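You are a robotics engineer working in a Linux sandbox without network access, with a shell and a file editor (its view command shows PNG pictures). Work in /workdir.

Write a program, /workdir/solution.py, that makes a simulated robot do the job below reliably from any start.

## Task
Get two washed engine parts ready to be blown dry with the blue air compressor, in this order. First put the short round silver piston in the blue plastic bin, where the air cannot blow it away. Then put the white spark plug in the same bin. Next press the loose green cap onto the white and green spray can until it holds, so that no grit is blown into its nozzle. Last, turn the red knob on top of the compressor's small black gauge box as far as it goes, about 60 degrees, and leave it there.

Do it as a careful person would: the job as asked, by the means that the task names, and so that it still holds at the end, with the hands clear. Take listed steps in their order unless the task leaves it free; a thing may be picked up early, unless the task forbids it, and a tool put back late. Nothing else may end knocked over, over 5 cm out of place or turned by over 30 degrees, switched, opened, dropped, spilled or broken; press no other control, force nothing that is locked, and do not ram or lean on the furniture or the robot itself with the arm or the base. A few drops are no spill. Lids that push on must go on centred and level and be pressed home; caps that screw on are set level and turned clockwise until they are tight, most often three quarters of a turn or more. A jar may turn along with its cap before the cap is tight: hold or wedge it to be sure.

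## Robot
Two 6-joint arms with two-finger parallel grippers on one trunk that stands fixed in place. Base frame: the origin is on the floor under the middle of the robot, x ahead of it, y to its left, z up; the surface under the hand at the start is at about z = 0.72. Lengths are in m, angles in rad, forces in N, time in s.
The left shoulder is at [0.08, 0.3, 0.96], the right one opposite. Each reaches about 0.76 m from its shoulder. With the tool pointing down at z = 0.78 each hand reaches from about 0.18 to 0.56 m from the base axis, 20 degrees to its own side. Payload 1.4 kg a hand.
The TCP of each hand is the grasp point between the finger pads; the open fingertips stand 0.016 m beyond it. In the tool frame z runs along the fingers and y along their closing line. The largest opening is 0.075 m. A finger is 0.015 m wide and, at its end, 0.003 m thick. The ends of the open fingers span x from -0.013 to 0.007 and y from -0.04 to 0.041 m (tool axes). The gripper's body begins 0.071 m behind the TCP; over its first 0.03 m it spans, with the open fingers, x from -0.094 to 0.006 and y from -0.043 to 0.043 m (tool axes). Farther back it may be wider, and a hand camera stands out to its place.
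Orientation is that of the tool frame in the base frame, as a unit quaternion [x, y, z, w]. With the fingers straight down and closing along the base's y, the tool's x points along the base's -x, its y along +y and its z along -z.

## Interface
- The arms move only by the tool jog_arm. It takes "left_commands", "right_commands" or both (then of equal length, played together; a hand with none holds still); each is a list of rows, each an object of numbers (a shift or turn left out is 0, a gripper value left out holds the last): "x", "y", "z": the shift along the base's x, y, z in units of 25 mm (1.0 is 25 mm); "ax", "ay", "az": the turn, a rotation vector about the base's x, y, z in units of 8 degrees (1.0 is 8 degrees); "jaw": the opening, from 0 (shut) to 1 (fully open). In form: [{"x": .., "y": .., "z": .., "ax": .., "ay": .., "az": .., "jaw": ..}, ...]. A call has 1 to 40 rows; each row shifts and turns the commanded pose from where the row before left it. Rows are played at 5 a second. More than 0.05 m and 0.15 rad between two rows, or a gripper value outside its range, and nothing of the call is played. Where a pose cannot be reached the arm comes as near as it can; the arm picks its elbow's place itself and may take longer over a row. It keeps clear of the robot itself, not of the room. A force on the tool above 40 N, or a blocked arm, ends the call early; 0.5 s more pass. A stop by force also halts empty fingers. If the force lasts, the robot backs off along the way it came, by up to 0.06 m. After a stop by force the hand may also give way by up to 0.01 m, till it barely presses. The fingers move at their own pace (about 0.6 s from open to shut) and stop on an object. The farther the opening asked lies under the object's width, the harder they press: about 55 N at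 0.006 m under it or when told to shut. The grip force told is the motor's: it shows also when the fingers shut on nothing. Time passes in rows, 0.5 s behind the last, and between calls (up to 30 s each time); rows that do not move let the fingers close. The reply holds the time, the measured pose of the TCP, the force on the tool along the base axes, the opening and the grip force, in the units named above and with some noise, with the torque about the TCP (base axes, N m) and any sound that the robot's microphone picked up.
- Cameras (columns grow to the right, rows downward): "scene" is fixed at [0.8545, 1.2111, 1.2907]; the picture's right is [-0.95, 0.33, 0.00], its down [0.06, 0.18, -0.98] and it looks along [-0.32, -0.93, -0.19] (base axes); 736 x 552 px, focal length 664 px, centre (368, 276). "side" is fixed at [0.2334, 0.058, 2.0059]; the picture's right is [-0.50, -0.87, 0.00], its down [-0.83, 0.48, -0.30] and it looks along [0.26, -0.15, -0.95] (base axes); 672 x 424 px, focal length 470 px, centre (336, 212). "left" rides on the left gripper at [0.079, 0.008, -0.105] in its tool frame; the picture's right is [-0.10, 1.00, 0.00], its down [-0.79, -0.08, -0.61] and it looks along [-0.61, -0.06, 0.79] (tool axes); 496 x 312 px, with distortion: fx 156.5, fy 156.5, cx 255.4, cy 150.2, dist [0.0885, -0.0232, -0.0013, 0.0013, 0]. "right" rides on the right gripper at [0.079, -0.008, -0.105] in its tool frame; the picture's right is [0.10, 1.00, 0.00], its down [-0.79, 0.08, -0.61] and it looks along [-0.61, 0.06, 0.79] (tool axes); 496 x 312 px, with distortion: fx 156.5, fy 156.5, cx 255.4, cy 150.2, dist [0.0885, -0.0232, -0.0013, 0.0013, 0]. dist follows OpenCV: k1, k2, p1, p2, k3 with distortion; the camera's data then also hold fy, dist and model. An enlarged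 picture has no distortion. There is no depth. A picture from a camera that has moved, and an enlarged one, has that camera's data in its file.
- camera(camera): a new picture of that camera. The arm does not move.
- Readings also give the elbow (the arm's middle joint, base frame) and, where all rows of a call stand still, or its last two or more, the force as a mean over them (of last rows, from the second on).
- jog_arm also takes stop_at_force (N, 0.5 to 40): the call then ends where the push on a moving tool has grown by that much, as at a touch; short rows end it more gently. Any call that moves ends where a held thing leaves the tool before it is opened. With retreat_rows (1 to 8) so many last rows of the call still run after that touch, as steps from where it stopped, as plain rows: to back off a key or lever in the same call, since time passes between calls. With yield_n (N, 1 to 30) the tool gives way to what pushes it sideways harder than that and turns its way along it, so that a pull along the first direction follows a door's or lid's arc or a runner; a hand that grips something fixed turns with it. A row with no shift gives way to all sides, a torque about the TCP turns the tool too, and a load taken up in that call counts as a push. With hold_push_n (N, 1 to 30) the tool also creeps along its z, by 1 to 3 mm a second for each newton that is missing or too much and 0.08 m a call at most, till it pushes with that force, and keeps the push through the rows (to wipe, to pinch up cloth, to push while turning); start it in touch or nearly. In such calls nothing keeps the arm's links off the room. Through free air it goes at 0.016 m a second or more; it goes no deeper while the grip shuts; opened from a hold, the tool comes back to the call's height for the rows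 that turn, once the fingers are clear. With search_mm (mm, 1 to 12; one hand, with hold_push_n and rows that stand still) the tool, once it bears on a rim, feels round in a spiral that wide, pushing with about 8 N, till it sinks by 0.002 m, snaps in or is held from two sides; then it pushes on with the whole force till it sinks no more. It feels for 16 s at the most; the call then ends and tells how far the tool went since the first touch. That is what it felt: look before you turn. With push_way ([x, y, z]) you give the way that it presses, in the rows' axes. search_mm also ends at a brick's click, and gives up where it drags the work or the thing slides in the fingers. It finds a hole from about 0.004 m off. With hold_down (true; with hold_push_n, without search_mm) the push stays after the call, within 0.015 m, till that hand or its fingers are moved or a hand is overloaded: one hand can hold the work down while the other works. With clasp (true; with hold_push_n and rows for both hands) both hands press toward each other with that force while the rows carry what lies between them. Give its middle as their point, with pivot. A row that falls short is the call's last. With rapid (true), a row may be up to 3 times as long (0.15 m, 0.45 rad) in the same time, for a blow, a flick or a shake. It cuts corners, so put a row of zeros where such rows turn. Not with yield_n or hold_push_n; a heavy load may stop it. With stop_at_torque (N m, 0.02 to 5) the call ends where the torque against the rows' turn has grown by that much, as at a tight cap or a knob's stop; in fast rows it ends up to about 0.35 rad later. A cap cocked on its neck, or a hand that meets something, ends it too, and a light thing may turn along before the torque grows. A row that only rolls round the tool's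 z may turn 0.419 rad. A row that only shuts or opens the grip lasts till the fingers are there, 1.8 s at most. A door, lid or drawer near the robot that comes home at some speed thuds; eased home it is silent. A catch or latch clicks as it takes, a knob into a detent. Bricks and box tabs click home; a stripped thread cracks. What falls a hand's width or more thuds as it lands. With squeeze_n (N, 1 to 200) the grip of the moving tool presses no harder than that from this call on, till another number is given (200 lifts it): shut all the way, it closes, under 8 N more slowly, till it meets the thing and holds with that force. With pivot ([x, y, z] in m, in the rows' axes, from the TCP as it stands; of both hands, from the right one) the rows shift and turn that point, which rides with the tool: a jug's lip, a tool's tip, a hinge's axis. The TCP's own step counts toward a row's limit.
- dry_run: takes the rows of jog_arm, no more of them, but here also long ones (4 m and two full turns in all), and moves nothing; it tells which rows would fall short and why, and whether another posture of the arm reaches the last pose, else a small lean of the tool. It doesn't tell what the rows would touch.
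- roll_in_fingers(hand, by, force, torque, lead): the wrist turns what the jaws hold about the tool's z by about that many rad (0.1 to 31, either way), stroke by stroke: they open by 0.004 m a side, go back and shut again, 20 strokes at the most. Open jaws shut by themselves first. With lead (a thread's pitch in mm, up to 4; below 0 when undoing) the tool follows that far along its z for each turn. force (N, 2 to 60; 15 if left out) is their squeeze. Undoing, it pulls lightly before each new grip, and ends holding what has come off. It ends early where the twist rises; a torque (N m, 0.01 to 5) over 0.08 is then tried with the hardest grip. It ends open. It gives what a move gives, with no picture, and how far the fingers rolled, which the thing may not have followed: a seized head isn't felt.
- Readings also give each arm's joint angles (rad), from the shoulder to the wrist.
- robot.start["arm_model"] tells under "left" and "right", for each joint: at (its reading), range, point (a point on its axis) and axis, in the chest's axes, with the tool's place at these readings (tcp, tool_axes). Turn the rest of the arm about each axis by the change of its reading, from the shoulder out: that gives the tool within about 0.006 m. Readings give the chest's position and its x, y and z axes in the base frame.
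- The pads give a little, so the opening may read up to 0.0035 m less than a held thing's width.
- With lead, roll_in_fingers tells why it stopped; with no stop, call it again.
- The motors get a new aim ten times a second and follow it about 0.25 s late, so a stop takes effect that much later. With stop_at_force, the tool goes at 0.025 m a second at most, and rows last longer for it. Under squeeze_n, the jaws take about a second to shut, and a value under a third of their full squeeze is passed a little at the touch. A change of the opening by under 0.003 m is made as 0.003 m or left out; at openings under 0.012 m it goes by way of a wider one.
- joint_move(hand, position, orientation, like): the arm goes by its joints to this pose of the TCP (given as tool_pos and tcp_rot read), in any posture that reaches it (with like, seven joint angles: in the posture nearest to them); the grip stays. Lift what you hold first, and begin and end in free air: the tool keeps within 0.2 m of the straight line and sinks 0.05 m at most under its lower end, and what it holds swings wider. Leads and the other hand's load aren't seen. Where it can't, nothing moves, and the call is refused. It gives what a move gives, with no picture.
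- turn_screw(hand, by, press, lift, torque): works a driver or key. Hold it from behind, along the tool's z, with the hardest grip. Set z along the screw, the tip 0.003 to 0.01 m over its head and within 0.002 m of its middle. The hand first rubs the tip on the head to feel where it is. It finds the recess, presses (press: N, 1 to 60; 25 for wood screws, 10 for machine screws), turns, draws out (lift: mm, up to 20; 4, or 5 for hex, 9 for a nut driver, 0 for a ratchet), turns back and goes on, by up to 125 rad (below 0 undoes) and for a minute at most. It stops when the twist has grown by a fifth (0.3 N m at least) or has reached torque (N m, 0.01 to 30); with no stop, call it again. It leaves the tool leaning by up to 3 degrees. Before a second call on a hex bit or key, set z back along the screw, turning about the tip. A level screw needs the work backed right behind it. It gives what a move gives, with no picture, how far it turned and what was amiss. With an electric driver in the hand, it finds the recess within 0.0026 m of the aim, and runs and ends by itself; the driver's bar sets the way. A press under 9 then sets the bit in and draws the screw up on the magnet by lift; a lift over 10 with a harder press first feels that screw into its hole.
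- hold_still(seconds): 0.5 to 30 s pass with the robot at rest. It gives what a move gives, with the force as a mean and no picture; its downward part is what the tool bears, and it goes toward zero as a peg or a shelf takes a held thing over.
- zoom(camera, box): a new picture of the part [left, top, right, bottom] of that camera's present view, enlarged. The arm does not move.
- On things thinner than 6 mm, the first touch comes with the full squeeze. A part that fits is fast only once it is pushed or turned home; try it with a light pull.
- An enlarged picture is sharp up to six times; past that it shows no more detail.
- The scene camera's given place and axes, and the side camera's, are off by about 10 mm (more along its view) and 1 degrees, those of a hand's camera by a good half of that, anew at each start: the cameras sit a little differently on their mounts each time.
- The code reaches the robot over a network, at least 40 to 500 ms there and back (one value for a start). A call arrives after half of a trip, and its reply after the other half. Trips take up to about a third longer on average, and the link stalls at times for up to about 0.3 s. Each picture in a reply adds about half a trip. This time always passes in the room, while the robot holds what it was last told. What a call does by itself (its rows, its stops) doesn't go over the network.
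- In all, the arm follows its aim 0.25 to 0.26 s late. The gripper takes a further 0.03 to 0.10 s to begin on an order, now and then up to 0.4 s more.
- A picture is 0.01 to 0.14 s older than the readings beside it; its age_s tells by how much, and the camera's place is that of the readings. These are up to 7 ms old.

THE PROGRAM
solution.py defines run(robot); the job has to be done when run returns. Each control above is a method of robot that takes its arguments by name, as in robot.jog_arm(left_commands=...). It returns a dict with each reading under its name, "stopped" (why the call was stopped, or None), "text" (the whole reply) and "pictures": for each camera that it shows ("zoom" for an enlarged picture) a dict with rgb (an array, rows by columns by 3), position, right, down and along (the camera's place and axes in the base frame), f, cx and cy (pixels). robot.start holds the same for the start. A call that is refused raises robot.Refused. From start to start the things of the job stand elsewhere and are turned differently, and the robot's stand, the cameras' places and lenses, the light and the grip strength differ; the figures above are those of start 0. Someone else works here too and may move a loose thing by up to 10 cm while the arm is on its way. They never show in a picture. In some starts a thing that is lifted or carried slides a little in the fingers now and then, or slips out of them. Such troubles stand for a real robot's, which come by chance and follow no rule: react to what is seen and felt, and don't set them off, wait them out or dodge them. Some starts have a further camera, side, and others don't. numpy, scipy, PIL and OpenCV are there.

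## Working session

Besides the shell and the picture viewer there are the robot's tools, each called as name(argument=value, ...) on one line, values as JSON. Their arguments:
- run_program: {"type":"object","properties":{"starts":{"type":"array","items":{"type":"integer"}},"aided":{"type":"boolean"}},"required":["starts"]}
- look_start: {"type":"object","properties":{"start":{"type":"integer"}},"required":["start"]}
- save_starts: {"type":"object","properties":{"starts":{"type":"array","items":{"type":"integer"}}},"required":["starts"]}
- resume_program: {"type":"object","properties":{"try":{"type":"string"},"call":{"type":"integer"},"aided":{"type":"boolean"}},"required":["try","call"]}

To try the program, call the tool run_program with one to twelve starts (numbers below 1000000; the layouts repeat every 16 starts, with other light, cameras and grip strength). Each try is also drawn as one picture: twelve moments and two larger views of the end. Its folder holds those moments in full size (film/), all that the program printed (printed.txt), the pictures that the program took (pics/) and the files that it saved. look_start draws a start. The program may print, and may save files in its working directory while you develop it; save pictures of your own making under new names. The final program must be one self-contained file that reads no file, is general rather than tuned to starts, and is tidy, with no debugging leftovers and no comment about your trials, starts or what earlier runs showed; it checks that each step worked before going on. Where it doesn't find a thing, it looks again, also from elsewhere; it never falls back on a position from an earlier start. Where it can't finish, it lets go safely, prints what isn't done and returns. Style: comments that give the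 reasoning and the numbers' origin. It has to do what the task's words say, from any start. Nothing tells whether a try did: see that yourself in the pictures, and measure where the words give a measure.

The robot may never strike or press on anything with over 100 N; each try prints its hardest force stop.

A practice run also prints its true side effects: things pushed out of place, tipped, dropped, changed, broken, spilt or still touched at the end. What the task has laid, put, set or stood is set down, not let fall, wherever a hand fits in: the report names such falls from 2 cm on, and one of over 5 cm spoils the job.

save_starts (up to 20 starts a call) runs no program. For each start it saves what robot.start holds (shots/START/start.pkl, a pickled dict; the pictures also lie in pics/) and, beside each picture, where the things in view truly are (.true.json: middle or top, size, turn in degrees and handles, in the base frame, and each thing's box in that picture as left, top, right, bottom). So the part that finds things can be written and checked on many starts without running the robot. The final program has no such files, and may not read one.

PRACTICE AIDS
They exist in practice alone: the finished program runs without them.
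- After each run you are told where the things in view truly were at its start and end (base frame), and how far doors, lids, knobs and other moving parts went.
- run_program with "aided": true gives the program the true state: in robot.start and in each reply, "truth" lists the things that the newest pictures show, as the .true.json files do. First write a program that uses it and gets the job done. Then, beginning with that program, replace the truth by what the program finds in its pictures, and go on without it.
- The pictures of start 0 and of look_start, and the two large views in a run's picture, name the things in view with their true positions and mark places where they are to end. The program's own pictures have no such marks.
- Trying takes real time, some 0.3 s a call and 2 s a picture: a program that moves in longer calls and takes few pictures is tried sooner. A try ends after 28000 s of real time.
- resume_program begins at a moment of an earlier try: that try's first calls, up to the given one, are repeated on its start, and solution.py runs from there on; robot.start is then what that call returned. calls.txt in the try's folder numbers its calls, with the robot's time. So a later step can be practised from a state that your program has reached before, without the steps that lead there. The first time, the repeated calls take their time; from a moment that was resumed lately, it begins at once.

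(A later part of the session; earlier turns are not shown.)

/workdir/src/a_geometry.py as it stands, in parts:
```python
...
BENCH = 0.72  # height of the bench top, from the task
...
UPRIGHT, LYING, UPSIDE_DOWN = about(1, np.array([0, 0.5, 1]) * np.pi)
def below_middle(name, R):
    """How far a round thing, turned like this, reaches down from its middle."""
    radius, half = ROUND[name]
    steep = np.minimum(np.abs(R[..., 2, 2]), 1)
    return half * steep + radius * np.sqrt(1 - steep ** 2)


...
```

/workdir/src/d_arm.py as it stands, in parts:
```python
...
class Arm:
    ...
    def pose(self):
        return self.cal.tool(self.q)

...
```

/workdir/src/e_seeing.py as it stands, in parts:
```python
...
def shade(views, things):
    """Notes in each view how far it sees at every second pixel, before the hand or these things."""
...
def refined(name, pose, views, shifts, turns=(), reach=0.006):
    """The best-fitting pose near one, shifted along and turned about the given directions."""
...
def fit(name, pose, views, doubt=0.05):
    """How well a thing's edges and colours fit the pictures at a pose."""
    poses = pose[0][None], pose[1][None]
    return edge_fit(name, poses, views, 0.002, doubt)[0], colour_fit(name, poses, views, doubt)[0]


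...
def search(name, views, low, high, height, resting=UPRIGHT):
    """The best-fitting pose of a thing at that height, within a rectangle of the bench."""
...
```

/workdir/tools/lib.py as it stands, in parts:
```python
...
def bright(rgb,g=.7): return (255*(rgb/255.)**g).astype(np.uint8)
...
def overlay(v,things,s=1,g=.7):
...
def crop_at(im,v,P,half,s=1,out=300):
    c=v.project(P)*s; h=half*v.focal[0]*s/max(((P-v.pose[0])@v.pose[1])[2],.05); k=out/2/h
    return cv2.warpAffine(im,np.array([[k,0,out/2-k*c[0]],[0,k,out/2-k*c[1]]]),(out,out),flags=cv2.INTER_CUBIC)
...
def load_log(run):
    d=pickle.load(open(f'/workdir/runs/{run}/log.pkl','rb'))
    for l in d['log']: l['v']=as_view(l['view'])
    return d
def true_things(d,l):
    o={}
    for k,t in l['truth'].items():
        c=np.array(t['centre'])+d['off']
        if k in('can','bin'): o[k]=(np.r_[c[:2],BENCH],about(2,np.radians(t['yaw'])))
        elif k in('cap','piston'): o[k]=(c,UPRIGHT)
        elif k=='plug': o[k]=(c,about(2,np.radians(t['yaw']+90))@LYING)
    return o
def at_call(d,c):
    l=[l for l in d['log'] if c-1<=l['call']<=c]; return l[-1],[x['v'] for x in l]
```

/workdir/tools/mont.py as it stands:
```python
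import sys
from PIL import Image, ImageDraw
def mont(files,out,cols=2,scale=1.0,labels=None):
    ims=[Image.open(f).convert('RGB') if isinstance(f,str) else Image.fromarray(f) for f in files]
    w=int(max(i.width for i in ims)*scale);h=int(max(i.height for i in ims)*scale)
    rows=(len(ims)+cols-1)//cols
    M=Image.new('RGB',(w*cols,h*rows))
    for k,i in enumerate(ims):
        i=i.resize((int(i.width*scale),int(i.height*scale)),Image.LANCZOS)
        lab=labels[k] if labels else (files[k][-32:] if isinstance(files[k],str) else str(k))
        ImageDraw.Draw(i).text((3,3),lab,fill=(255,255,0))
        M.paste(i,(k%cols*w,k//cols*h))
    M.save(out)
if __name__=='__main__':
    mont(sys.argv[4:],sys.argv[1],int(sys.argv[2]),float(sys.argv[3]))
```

```bash
cd /workdir; tools/odd.sh 031 | grep -v "XX put\|XX find.*forced"
```

```text
== 031_start64 takes 5 2 12 press 0 strokes 0  336  846.5   peak MB 342 cpu 372
 73 191.6 held piston err [ 6. 1. 13.] tilt 0 true 0 w 0.0593
 73 191.6 ** fake bin [ 0.053 -0.055 0. ]
 74 196.4 ** find bin stopped in row 9 (left hand): the held thing left the tool; the commanded pose is now the measured one None []
 74 196.4 XX find bin Slipped it slipped out of the fingers
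 80 205.2 update bin False err [ 53. -56. 0.] fit [0.03 0.87] shown 0.93 up 1 ch 0 find piston
 80 205.2 update piston True err [-2. -2. 7.] fit [0.64 0.28] shown 1.00 up 0 ch 1 find piston
 84 212.6 update piston True err [-3. -0. 7.] fit [0.57 0.28] shown 1.00 up 0 ch 1 find piston
 90 253.0 update piston True err [-2. -1. 7.] fit [0.32 0.28] shown 1.00 up 0 ch 1 take piston
 98 264.8 held piston err [-2. -1. 7.] tilt 91 true 1 w 0.0586
 99 269.1 !! bin [0.579, 0.007, 0.782] -> [0.583, 0.004, 0.783] -167.0 0 find bin
 99 269.1 ** find bin stopped in row 9 (left hand): the held thing left the tool; the commanded pose is now the measured one None []
 99 269.1 XX find bin Slipped it slipped out of the fingers
== 031_start70 takes 1 2 3 press 1 strokes 0  275  555.9   peak MB 336 cpu 177
 74 178.6 ** fake bin [-0.049 -0.046 0. ]
 95 235.6 ** fake plug [-0.05 -0.046 0. ]
 117 283.0 ** forced drop plug [0.433 0.173 0.794]
 159 362.9 ** fake cap [0.056 0.012 0. ]
 182 398.0 ** fake can [-0.088 -0.009 0. ]
 183 401.8 ** forced drop cap [ 0.375 -0. 0.885]
 184 403.2 ** find can None thud []
 196 424.9 ** take cap stopped in row 11 (left hand): the arm was blocked (hand on something outside); the commanded pose is now the measure
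 196 424.9 XX take cap Blocked the left arm was stopped: stopped in row 11 (left hand): the arm was blocked (hand on something outside); the
 219 461.0 update can False err [-89. -10. -0.] fit [-0.01 0.26] shown 0.69 up 1 ch 4 find can
== 031_start72 takes 1 2 3 press 0 strokes 0  421  717.6   peak MB 297 cpu 211
 76 168.7 ** fake bin [ 0.044 -0.082 0. ]
 77 174.0 !! bin [0.564, 0.07, 0.782] -> [0.563, 0.04, 0.783] -175.0 0 find bin
 80 174.9 update bin True err [-1. -7. -1.] fit [0.73 0.9 ] shown 0.58 up 1 ch 1 find bin
 84 179.7 update bin True err [-1. -7. -1.] fit [0.7 0.91] shown 0.64 up 1 ch 1 find bin
 101 222.5 ** fake plug [-0.056 0.017 0. ]
 126 267.7 ** forced drop plug [0.391 0.14 0.806]
 167 337.9 ** fake cap [ 0.025 -0.048 0. ]
 189 369.1 ** fake can [0.047 0.049 0. ]
 192 374.9 ** forced drop cap [ 0.436 -0.009 0.829]
 246 452.4 !! cap [0.301, 0.065, 0.904] -> [0.453, 0.087, 0.755] 107.0 85 let_go cap
== 031_start74 takes 1 2 2 press 0 strokes 0  400  739.5   peak MB 325 cpu 223
 77 173.4 ** fake bin [ 0.044 -0.042 0. ]
 82 182.5 update bin False err [ 43. -45. 0.] fit [0. 0.91] shown 0.62 up 1 ch 0 find bin
 86 189.9 update bin True err [ 5. -14. 0.] fit [0.77 0.9 ] shown 0.33 up 1 ch 1 find bin
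 86 189.9 held piston err [-0. -3. 6.] tilt 17 true 18 w 0.0585
 90 195.9 update bin True err [ 4. -22. 0.] fit [0.58 0.89] shown 0.46 up 1 ch 1 find bin
 90 195.9 held piston err [-0. -4. 5.] tilt 9 true 9 w 0.0585
 96 225.5 held piston err [3. 2. 6.] tilt 8 true 9 w 0.0585
 102 235.7 ** fake plug [0.078 0.043 0. ]
 106 241.6 update plug True err [147. -42. 0.] fit [0.53 1.66] shown 0.86 up 0 ch 2 find plug
 110 249.4 update plug False err [147. -42. 0.] fit [0.19 0.01] shown 0.04 up 0 ch 3 find plug
 114 256.9 update plug False err [147. -42. 0.] fit [0.05 0.15] shown 0.08 up 0 ch 3 find plug
 118 264.0 update plug True err [ 225. -106. 0.] fit [0.65 1.44] shown 0.08 up 0 ch 4 find plug
 185 399.0 ** forced drop plug [0.459 0.194 0.798]
== 031_start77 takes 2 0 0 press 0 strokes 0  144  472.8   peak MB 312 cpu 352
 67 152.5 update piston True err [-5. 8. 7.] fit [0.56 0.28] shown 0.89 up 0 ch 1 take piston
 85 204.7 ** fake bin [ 0.03 -0.079 0. ]
 89 210.4 update bin True err [131. -57. -1.] fit [0.51 0.92] shown 0.67 up 1 ch 3 find bin
 93 215.0 update bin True err [131. -57. -1.] fit [0.41 0.87] shown 0.76 up 1 ch 3 find bin
 93 215.0 plan piston cost 5728.0 fall 7 bend -0.75 [ 0.03 0.07 -0.64 -0.25 0.1 0. 0.7 -0.16 0.07 1. ]
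 93 215.0 XX set_down Blocked the left arm has no room where it is to go
 97 238.6 update bin False err [131. -57. -1.] fit [0.41 0.78] shown 0.78 up 1 ch 3 find bin
 101 245.5 update bin False err [131. -57. -1.] fit [0.16 0.64] shown 0.70 up 1 ch 3 find bin
 105 254.3 update bin True err [131. -57. -1.] fit [0.35 0.76] shown 0.63 up 1 ch 3 find bin
 105 254.3 plan piston cost 5728.0 fall 7 bend -0.75 [ 0.03 0.07 -0.64 -0.25 0.1 0. 0.7 -0.16 0.07 1. ]
 105 254.3 XX set_down Blocked the left arm has no room where it is to go
 109 279.4 update bin True err [134. -56. -1.] fit [0.4 0.7] shown 0.72 up 1 ch 3 find bin
== 031_start78 takes 1 3 2 press 0 strokes 0  336  629.8   peak MB 325 cpu 200
 74 171.0 ** fake bin [0.011 0.068 0. ]
 97 226.7 ** fake plug [-0.054 -0.029 0. ]
 136 302.3 ** forced drop plug [0.427 0.199 0.795]
 137 303.6 ** find bin None thud []
 178 375.8 ** fake cap [-0.077 -0.019 0. ]
 204 414.6 ** fake can [-0.039 -0.036 0. ]
 210 425.0 ** forced drop cap [0.417 0.034 0.926]
 211 426.3 ** find can None thud []
 252 492.5 !! can [0.406, 0.069, 0.801] -> [0.401, 0.068, 0.802] -69.0 3 bear_down 
 254 495.9 !! can [0.402, 0.068, 0.802] -> [0.405, 0.069, 0.801] -68.0 0 bear_down 
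```

```bash
cd /workdir/tools && export OMP_NUM_THREADS=1 OPENBLAS_NUM_THREADS=1 && cat > pist1.py <<'E'
from lib import *
from PIL import Image
ims=[]
for run,c in (('031_start64',80),('031_start64',84),('031_start77',67)):
    d=load_log(run); l,V=at_call(d,c); T=true_things(d,l); p=T['piston'][0]; print(run,c,l['truth']['piston'].get('tilt'),p)
    shade(V,{k:v for k,v in T.items() if k!='piston'}); P={}
    for nm,rest in(('up',UPRIGHT),('ly',LYING)):
        P[nm]=search('piston',V,p[:2]-.12,p[:2]+.12,BENCH+below_middle('piston',rest),rest); print('  ',nm,((P[nm][0]-p)*1e3).round(),np.round(fit('piston',P[nm],V,.5),2),np.round(fit('piston',P[nm],V,.15),2))
    t=refined('piston',T['piston'],V,[X,Y]); print('   true',((t[0]-p)*1e3).round(),np.round(fit('piston',t,V,.5),2))
    ims+=[crop_at(overlay(V[0],{'piston':P['up']},2),V[0],p,.07,2),crop_at(overlay(V[0],{'piston':P['ly']},2),V[0],p,.07,2),cv2.resize(bright(V[1].rgb),(477,300))]
Image.fromarray(np.vstack([np.hstack(ims[i:i+3]) for i in range(0,len(ims),3)])).save('/tmp/k.png')
E
python pist1.py
```

```text
031_start64 80 0 [0.578 0.209 0.743]
   up [ 1. -0.  0.] [0.54 0.23] [0.64 0.28]
   ly [-2. -2.  7.] [0.53 0.23] [0.64 0.28]
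   true [ 1. -0.  0.] [0.54 0.23]
031_start64 84 0 [0.578 0.209 0.743]
   up [1. 2. 0.] [0.59 0.24] [0.68 0.28]
   ly [-3. -0.  7.] [0.49 0.24] [0.57 0.28]
   true [2. 2. 0.] [0.58 0.24]
031_start77 67 0 [0.508 0.235 0.743]
   up [ 7. -1.  0.] [0.56 0.15] [0.72 0.23]
   ly [-9.  9.  7.] [0.45 0.24] [0.54 0.28]
   true [ 7. -1.  0.] [0.56 0.15]
```

View /tmp/k.png

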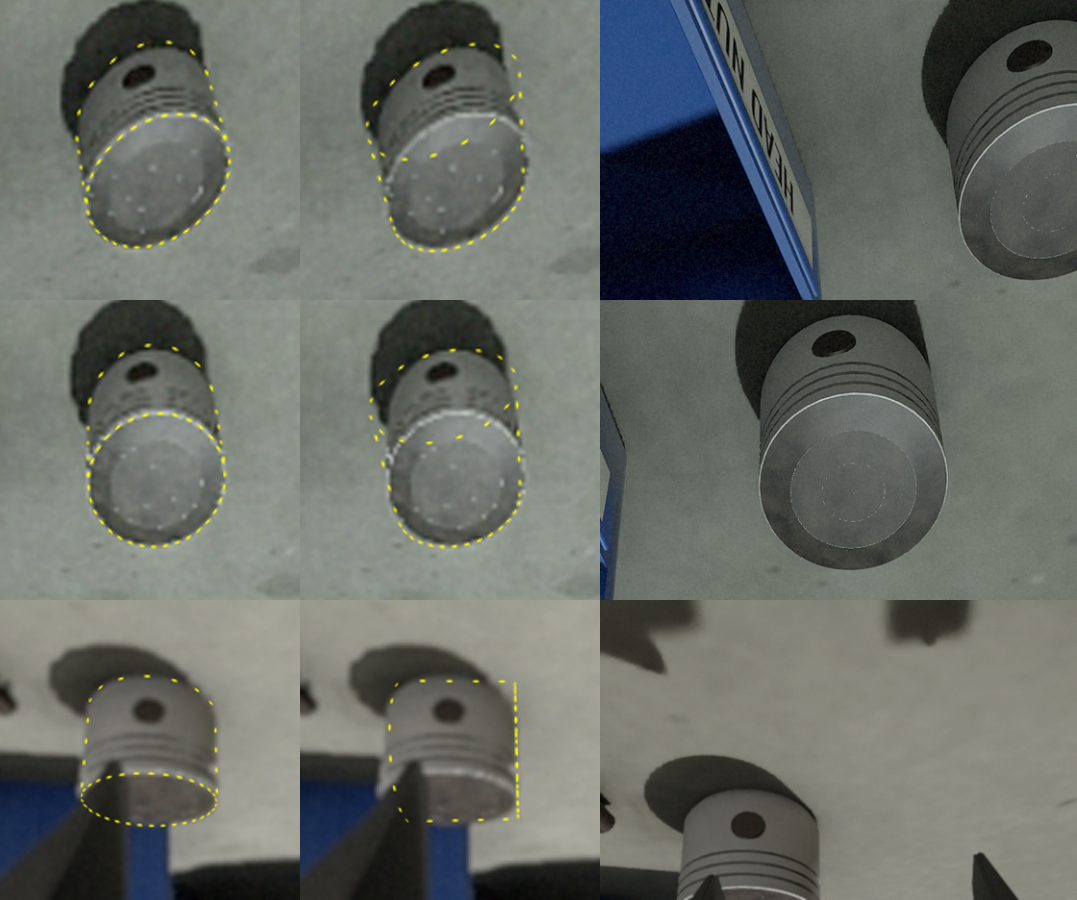

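```bash
cd /workdir/tools && export OMP_NUM_THREADS=1 OPENBLAS_NUM_THREADS=1 && cat > capv.py <<'E'
from lib import *
from PIL import Image
ims=[];lab=[]
for run in ('031_start64','031_start70','031_start72','031_start74','031_start78'):
    d=load_log(run); last=None; n=0
    for i,l in enumerate(d['log']):
        t=l['truth'].get('cap')
        if l['tag']=='find cap' and l['v'].focal[0]>200 and t and t['centre'][2]<.76 and (t.get('tilt') or 0)>20 and n<4:
            key=(tuple(np.round(t['centre'],2)),tuple(l['v'].pose[0].round(1)))
            if key==last: continue
            last=key; n+=1; c=np.array(t['centre'])+d['off']
            ims.append(crop_at(bright(l['v'].rgb),l['v'],c,.05,1,200)); print(run,l['call'],t['centre'],t['yaw'],t['tilt'])
ims+=[0*ims[0]]*(-len(ims)%6)
Image.fromarray(np.vstack([np.hstack(ims[i:i+6]) for i in range(0,len(ims),6)])).save('/tmp/k.png')
E
python capv.py; grep -h -A3 "forced drop cap" ../runs/031_start*/notes.txt | grep -v XX | cut -c1-110 | grep '!!\|forced'
```

```text
031_start64 269 [0.487, -0.031, 0.753] -78.0 90
031_start64 273 [0.487, -0.031, 0.753] -78.0 90
031_start64 277 [0.487, -0.031, 0.753] -78.0 90
031_start64 282 [0.487, -0.031, 0.753] -78.0 90
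031_start72 199 [0.299, -0.067, 0.743] -32.0 180
031_start72 203 [0.299, -0.067, 0.743] -32.0 180
031_start72 251 [0.447, 0.181, 0.753] -86.0 90
031_start72 255 [0.447, 0.181, 0.753] -86.0 90
031_start74 257 [0.52, -0.007, 0.743] -112.0 180
031_start74 261 [0.52, -0.007, 0.743] -112.0 180
031_start78 217 [0.413, -0.062, 0.743] 108.0 180
031_start78 221 [0.413, -0.062, 0.743] 108.0 180
 262  675.4    ** forced drop cap [ 0.433 -0.043  0.857]
 263  677.0    !! cap [0.445, -0.044, 0.858] -> [0.487, -0.031, 0.753] -78.0 90  find can
 183  401.8    ** forced drop cap [ 0.375 -0.     0.885]
 184  403.2    !! cap [0.388, 0.007, 0.886] -> [0.404, -0.044, 0.743] -98.0 0  find can
 192  374.9    ** forced drop cap [ 0.436 -0.009  0.829]
 193  376.1    !! cap [0.43, -0.009, 0.829] -> [0.299, -0.067, 0.743] -32.0 180  find can
 250  503.4    ** forced drop cap [0.437 0.018 0.869]
 251  505.2    !! cap [0.439, 0.019, 0.872] -> [0.519, -0.006, 0.743] -112.0 180  find can
 210  425.0    ** forced drop cap [0.417 0.034 0.926]
 211  426.3    !! cap [0.414, 0.029, 0.926] -> [0.412, -0.062, 0.743] 108.0 179  find can
```

View /tmp/k.png

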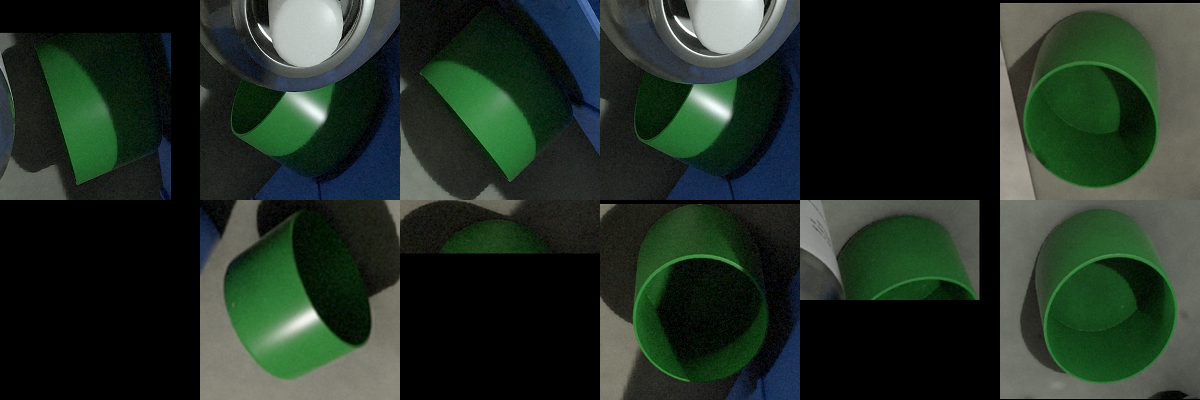

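```bash
cd /workdir && cat mk.sh && wc -l src/*.py && cat src/e_seeing.py
```

```text
#!/bin/bash
# mk.sh dev|final
cd /workdir
if [ "$1" = final ]; then cat src/[a-y]_*.py > solution.py; else cat src/[a-y]_*.py exp/dev.py exp/devjob.py > solution.py; fi
python -m py_compile solution.py && wc -l solution.py
  274 src/a_geometry.py
  199 src/b_calibration.py
  158 src/c_planning.py
  167 src/d_arm.py
  281 src/e_seeing.py
  200 src/f_transfer.py
  442 src/g_job.py
   37 src/kin0.py
 1758 total


# ---------------------------------------------------------------- finding the things
# A thing is found where its edges and colours fit the pictures best. An edge point is a row of
# four vectors: its place, the edge's direction and the normals of the two faces that meet there.

def ring(radius, height, count, face=Z):
    angle = (np.arange(count) + 0.5) * 2 * np.pi / count
    out = np.stack([np.cos(angle), np.sin(angle), 0 * angle], -1)
    return np.stack([radius * out + height * Z, np.cross(Z, out), out, face + 0 * out], 1)


def line(a, b, count, *faces):
    a, b = np.array(a, float), np.array(b, float)
    points = a + (b - a) * (np.arange(count)[:, None] + 0.5) / count
    return np.stack(np.broadcast_arrays(points, unit(b - a), faces[0], faces[-1]), 1)


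def bin_edges():
    edges = []
    (x, y), (fx, fy) = BIN_HALF, (0.0705, 0.1155)
    for s in (-1, 1):
        edges += [line((s * x, -y, BIN_H), (s * x, y, BIN_H), 12, Z), line((s * fx, -fy, 0), (s * fx, fy, 0), 10, s * X),
                  line((-fx, s * fy, 0), (fx, s * fy, 0), 6, s * Y)]
        edges += [line((s * fx, t * fy, 0), (s * fx, t * fy, BIN_H), 6, s * X, t * Y) for t in (-1, 1)]
    edges += [line((-x, y, BIN_H), (x, y, BIN_H), 8, Z), line((-.055, -fy, BIN_SILL), (.055, -fy, BIN_SILL), 8, -Y)]
    return np.concatenate(edges)


def ridge_edges():
    """The ridge across the knob's top, which lies along the knob's x."""
    x, y, z = 0.0128, 0.004, 0.0122
    edges = []
    for s in (-1, 1):
        edges += [line((-x, s * y, z), (x, s * y, z), 6, Z), line((s * x, -y, z), (s * x, y, z), 2, Z)]
        edges += [line((s * x, t * y, 0.004), (s * x, t * y, z), 2, s * X, t * Y) for t in (-1, 1)]
    return np.concatenate(edges)


class Look:
    """What a thing looks like: edges, round walls (radius, from, to, points) and coloured spots."""

    def __init__(self, edges, walls, spots, step):
        self.edges, self.walls, self.spots, self.step = np.concatenate(edges), walls, spots, step

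    def outline(self, eye):
        """Places, directions and visibility of the edge points for eyes (n, 3) in the thing's frame."""
        shape = (len(eye),) + self.edges[:, 0].shape
        points, ways = [np.broadcast_to(self.edges[:, 0], shape)], [np.broadcast_to(self.edges[:, 1], shape)]
        sight = eye[:, None] - self.edges[:, 0]
        seen = [((sight * self.edges[:, 2]).sum(-1) > 0) | ((sight * self.edges[:, 3]).sum(-1) > 0)]
        away, bearing = np.hypot(eye[:, 0], eye[:, 1]), np.arctan2(eye[:, 1], eye[:, 0])
        for radius, low, high, count in self.walls:
            for s in (-1, 1):  # a round wall's outline lies where the sight grazes it
                angle = bearing + s * np.arccos(np.minimum(radius / away, 1))
                foot = radius * np.stack([np.cos(angle), np.sin(angle), 0 * angle], -1)
                points.append(foot[:, None] + np.linspace(low, high, count)[:, None] * Z)
                ways.append(np.broadcast_to(Z, points[-1].shape))
                seen.append(np.repeat((away > 1.5 * radius)[:, None], count, 1))
        return np.concatenate(points, 1), np.concatenate(ways, 1), np.concatenate(seen, 1)


def dots(radius, height, count=6):
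    return ring(radius, height, count)[:, 0]


def grid(*axes):
    return np.stack(np.meshgrid(*axes), -1).reshape(-1, len(axes))


LOOKS = {
    'piston': Look([ring(0.0297, 0.0235, 32), ring(0.03, -0.0235, 16, -Z)], [(0.03, -0.015, 0.018, 4)],
                   [('grey', 0.3, dots(0.018, 0.0235))], 0.005),
    'cap': Look([ring(0.031, 0.022, 24), ring(0.032, -0.023, 24, -Z)], [(0.032, -0.018, 0.016, 5)],
                [('green', 1, np.r_[dots(0.022, 0.017), dots(0.022, -0.015)])], 0.005),
    'can': Look([ring(CAN_R, 0.003, 16, -Z), ring(CAN_R, 0.1235, 24, -Z), ring(0.0165, 0.147, 12), ring(0.0078, CAN_H, 8)],
                [(CAN_R, 0.015, 0.115, 8)], [('grey', 0.3, dots(0.015, 0.14))], 0.005),
    # Its white insulator, its black thread, and nothing white beside or behind the insulator. Its -x is up.
    'plug': Look([ring(0.005, 0.034, 4)], [(0.00525, -0.022, 0, 5), (0.005, 0.02, 0.032, 5)],
                 [('white', 1, grid([-.003], [-.002, .002], np.linspace(-.023, 0, 5))),
                  ('black', 1, grid([-.002], [-.003, 0, .003], np.linspace(.02, .032, 4))),
                  ('white', -0.5, np.r_[grid([0], [-.009, .009], [-.022, -.012, -.002]), grid([0], [-.004, .004], [-.031, -.035])])],
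                 0.003),
    'bin': Look([bin_edges()], [], [('blue', 1, grid([-.06, .06], [-.1, 0, .1], [.01, .06]))], 0.01),
    # Its ridge has a white pointer at one end and a pale patch at the other.
    'knob': Look([ring(0.014, -0.011, 16, -Z), ridge_edges()], [(0.0135, -0.009, -0.001, 3)],
                 [('red', 1, np.r_[dots(0.008, -0.006), grid([-.003, .003], [0], [.012])]),
                  ('white', 0.7, grid([-.012, -.009, .009, .012], [0], [.013]))], 0.004),
}


def colour_map(view, kind, scale):
    """How much each pixel is of a kind, from 0 to 1; scale is in pixels a metre."""
    rgb = cv2.GaussianBlur(view.rgb.astype(np.float32), (0, 0), 0.8)
    if kind in ('white', 'black'):  # brighter or darker than what lies within 1 cm on either side
        light = np.log(rgb.min(2) + 10) if kind == 'white' else -np.log(rgb.max(2) + 10)
        disc = cv2.getStructuringElement(cv2.MORPH_ELLIPSE, (int(0.011 * scale) * 2 + 3,) * 2)
        return np.clip((cv2.morphologyEx(light, cv2.MORPH_TOPHAT, disc) - 0.08) / 0.25, 0, 1)
    # A colour cast lifts one channel by up to 15 % over the others, a paint by 35 % and more.
    leads = (rgb - np.maximum(np.roll(rgb, 1, 2), np.roll(rgb, 2, 2))) / (rgb + 10)
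    paints = np.clip((leads - 0.14) / 0.14, 0, 1)
    return 1 - paints.max(2) if kind == 'grey' else paints[..., ('red', 'green', 'blue').index(kind)].copy()


def edge_map(view, blur, contrast):
    """The edges' directions as doubled angles, of length 1 where they are well over that contrast."""
    light = cv2.GaussianBlur(np.log(view.rgb.astype(np.float32) + 20), (0, 0), blur)
    gx, gy = (cv2.Scharr(light, -1, *d) * (np.hypot(blur, 1) * 2.5 / 32) for d in ((1, 0), (0, 1)))
    xx, yy, xy = (gx * gx).mean(2), (gy * gy).mean(2), (gx * gy).mean(2)
    return np.dstack([yy - xx, -2 * xy]) / (xx + yy + contrast ** 2)[..., None]


def sampled(image, pixels, how=cv2.INTER_LINEAR):
    return batched(lambda part: cv2.remap(image, part, None, how), 30000, pixels.astype(np.float32) - 0.5)


def looked_up(view, key, pixels):
    """Values of a map of the picture, which is made when it is first asked for and kept in bytes."""
    if key not in view.maps:
        values = edge_map(view, *key[1:]) if key[0] == 'edge' else colour_map(view, *key)
        view.maps[key] = np.round(127 * (values + 1)).astype(np.uint8)
    return sampled(view.maps[key], pixels) / np.float32(127) - 1


def ranges(name, pose, eye, rays):
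    """How far rays from the eye go before they meet a thing (9 m if they miss it)."""
    _, low, high = SHAPES[name]
    to, size = pose[0] + pose[1] @ np.add(low, high) / 2 - eye, np.linalg.norm(np.subtract(high, low)) / 2
    abreast = rays @ to
    found, gone = np.full(len(rays), 9, np.float16), np.maximum(abreast - size, 0)
    going = np.flatnonzero(to @ to - np.maximum(abreast, 0) ** 2 < size ** 2)
    for _ in range(30):
        gap = from_thing(name, pose, eye + rays[going] * gone[going, None], 0.02)
        gone[going] += gap
        found[going[gap < 0.001]] = gone[going[gap < 0.001]]
        going = going[(gap >= 0.001) & (gone[going] < abreast[going] + size)]
    return found


def shade(views, things):
    """Notes in each view how far it sees at every second pixel, before the hand or these things."""
    for view in views:
        if 'rays' not in view.maps:
            view.maps['rays'] = view.local_rays(np.indices(view.size // 2).T.reshape(-1, 2) * 2 + 1).astype(np.float32)
        view.limit = np.float32(9) * cv2.resize(view.free, tuple(view.size // 2), interpolation=cv2.INTER_NEAREST)
        for name, pose in things.items():
            key = name, pose[0].tobytes(), view.pose[0].tobytes()
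            if key not in view.maps:
                view.maps[key] = ranges(name, pose, view.pose[0], view.maps['rays'] @ view.pose[1].T).reshape(view.limit.shape)
            view.limit = np.minimum(view.limit, view.maps[key])
        view.limit = cv2.erode(view.limit, np.ones((3, 3)), borderValue=0)


def in_sight(view, points, pixels):
    return sampled(view.limit, pixels / 2, cv2.INTER_NEAREST) > np.linalg.norm(points - view.pose[0], axis=-1) - 0.004


def pixels_a_metre(view, position):
    # Rounded to steps of a third, so that the maps made for it are used again.
    scale = view.focal[0] / np.clip(np.linalg.norm(position.mean(0) - view.pose[0]), 0.1, 1)
    return 1.33 ** np.round(np.log(scale) / np.log(1.33))


def colour_fit(name, pose, views, doubt=0.5, colours=None):
    """For a stack of poses: how well the thing's colours show where they should.

    Here and in edge_fit, so many blank views as `doubt` are counted in, against chance fits."""
    total = 0
    for kind, weight, spots in colours or LOOKS[name].spots:
        points = pose[0][:, None] + spots @ np.swapaxes(pose[1], -1, -2)
        sums, counts = 0, 0
        for view in views:
            pixels = view.project(points)
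            seen = in_sight(view, points, pixels)
            key = kind, pixels_a_metre(view, pose[0]) if kind in ('white', 'black') else 0
            sums, counts = sums + (looked_up(view, key, pixels) * seen).sum(1), counts + seen.sum(1)
        total = total + weight * sums / (counts + doubt * len(spots))
    return total


def edge_fit(name, pose, views, within, doubt=2):
    """For a stack of poses: the share of the thing's edges that show within that distance."""
    sums, counts, possible = 0, 0, 0
    back = np.swapaxes(pose[1], -1, -2)
    for view in views:
        points, ways, seen = LOOKS[name].outline(apply(back, view.pose[0] - pose[0]))
        possible = possible + seen.sum(1)
        points = pose[0][:, None] + points @ back
        pixels = view.project(points)
        way = unit(view.project(points + 0.001 * ways @ back) - pixels)
        seen &= in_sight(view, points, pixels)
        blur = max(0.7, round(0.5 * within * pixels_a_metre(view, pose[0]), 1))
        edge = looked_up(view, ('edge', blur, 0.07 if within > 0.001 else 0.15), pixels)
        agree = edge[..., 0] * (way[..., 0] ** 2 - way[..., 1] ** 2) + edge[..., 1] * 2 * way[..., 0] * way[..., 1]
        sums, counts = sums + (agree * seen).sum(1), counts + seen.sum(1)
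    return sums / (counts + doubt * possible / len(views))


def refined(name, pose, views, shifts, turns=(), reach=0.006):
    """The best-fitting pose near one, shifted along and turned about the given directions."""
    shifts, turns = np.reshape(shifts, (-1, 3)), np.reshape(turns, (-1, 3))
    size = np.linalg.norm(SHAPES[name][2])
    pattern = np.random.default_rng(0).uniform(-1, 1, (40 * (len(shifts) + len(turns)), len(shifts) + len(turns)))
    pattern[0] = 0
    while True:
        x = pattern * reach
        poses = pose[0] + x[:, :len(shifts)] @ shifts, rot(x[:, len(shifts):] @ turns / size) @ pose[1]
        within = 0.004 if reach > 0.004 else 0.002 if reach > 0.0012 else 0.0008
        fits = edge_fit(name, poses, views, within)
        k = (fits + 0.5 * colour_fit(name, poses, views)).argmax()
        pose, reach = (poses[0][k], poses[1][k]), reach * 0.6
        if reach < 0.0003:
            return pose


def fit(name, pose, views, doubt=0.05):
    """How well a thing's edges and colours fit the pictures at a pose."""
    poses = pose[0][None], pose[1][None]
    return edge_fit(name, poses, views, 0.002, doubt)[0], colour_fit(name, poses, views, doubt)[0]


def fits(name, pose, views, searched=False):
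    """Whether the thing is there. A true fit has over 0.5 of the edges, a chance one about 0.2.

    Where it is expected, less will do; what a search turns up also has to show all its colours."""
    poses = pose[0][None], pose[1][None]
    colours = [colour for colour in LOOKS[name].spots[:None if searched else 1] if colour[1] > 0]
    return (edge_fit(name, poses, views, 0.002, 0.15)[0] > (0.48 if searched else 0.38)
            and all(colour_fit(name, poses, views, 0.15, [colour])[0] > 0.5 * colour[1] for colour in colours))


def shown(name, pose, view):
    """The share of a thing's outline that would show in a view."""
    points, _, seen = LOOKS[name].outline(((view.pose[0] - pose[0]) @ pose[1])[None])
    points = pose[0] + points @ pose[1].T
    return in_sight(view, points, view.project(points))[seen].mean()


def search(name, views, low, high, height, resting=UPRIGHT):
    """The best-fitting pose of a thing at that height, within a rectangle of the bench."""
    step = LOOKS[name].step
    count = 48 if name == 'bin' else 24 if name == 'knob' or abs(resting[2, 2]) < 0.7 else 1
    x, y = np.meshgrid(*[np.arange(a, b, step) for a, b in zip(low, high)])
    places = np.c_[x.ravel(), y.ravel(), np.full(x.size, height)]
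    turns = about(2, np.arange(count) * 2 * np.pi / count) @ resting
    # The colours narrow it down, first at any one turn, then at each; the edges decide.
    colours = np.max([batched(lambda part: colour_fit(name, (part, R), views), 8000, places)
                      for R in turns[::max(1, count // 6)]], 0)
    places = places[np.argsort(-colours)[:max(400, (colours > 0.7 * colours.max()).sum() // (count if name != 'piston' else 1))]]
    poses = np.repeat(places, count, 0), np.tile(turns, (len(places), 1, 1))
    colours = batched(lambda *part: colour_fit(name, part, views), 8000, *poses)
    keep = np.argsort(-colours)[:None if name in ('piston', 'can') else 3000]
    poses = poses[0][keep], poses[1][keep]
    fits = batched(lambda *part: edge_fit(name, part, views, 1.2 * step), 1000, *poses) + colours[keep]
    found = []
    for _ in range(3):
        k = fits.argmax()
        found.append(refined(name, (poses[0][k], poses[1][k]), views, [X, Y], [Z] if count > 1 else (), 1.2 * step))
        alike = (poses[1] * poses[1][k]).sum((1, 2)) > 2.6  # turned by less than 37 degrees
        fits[(np.linalg.norm(poses[0] - poses[0][k], axis=1) < 2.5 * step) & alike] = -9
    return max(found, key=lambda pose: sum(fit(name, pose, views, 1)))


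def best_of(name, views, low, high):
    """The best-fitting pose of a loose thing on the bench; a piston or a cap may have fallen over."""
    if name not in ROUND:
        return search(name, views, low, high, BENCH)
    found = []
    for resting in (LYING,) if name == 'plug' else (UPRIGHT, LYING):
        found.append(search(name, views, low, high, BENCH + below_middle(name, resting), resting))
        if fit(name, found[-1], views, 0.5)[0] > 0.55 and fits(name, found[-1], views, True):
            break
    return max(found, key=lambda pose: sum(fit(name, pose, views, 0.5)))


def cocked_cap(can, views):
    """The best-fitting pose of a cap that has tipped on the can's dome, till it leans on the nozzle."""
    turns = about(2, np.arange(24) * np.pi / 12) @ about(1, 0.5)
    poses = can[0] + 0.042 * turns[:, :, 2] + 0.115 * Z, turns  # it swings about a point 0.115 m up
    k = (edge_fit('cap', poses, views, 0.006) + colour_fit('cap', poses, views)).argmax()
    return refined('cap', (poses[0][k], turns[k]), views, [X, Y], [X, Y])
```

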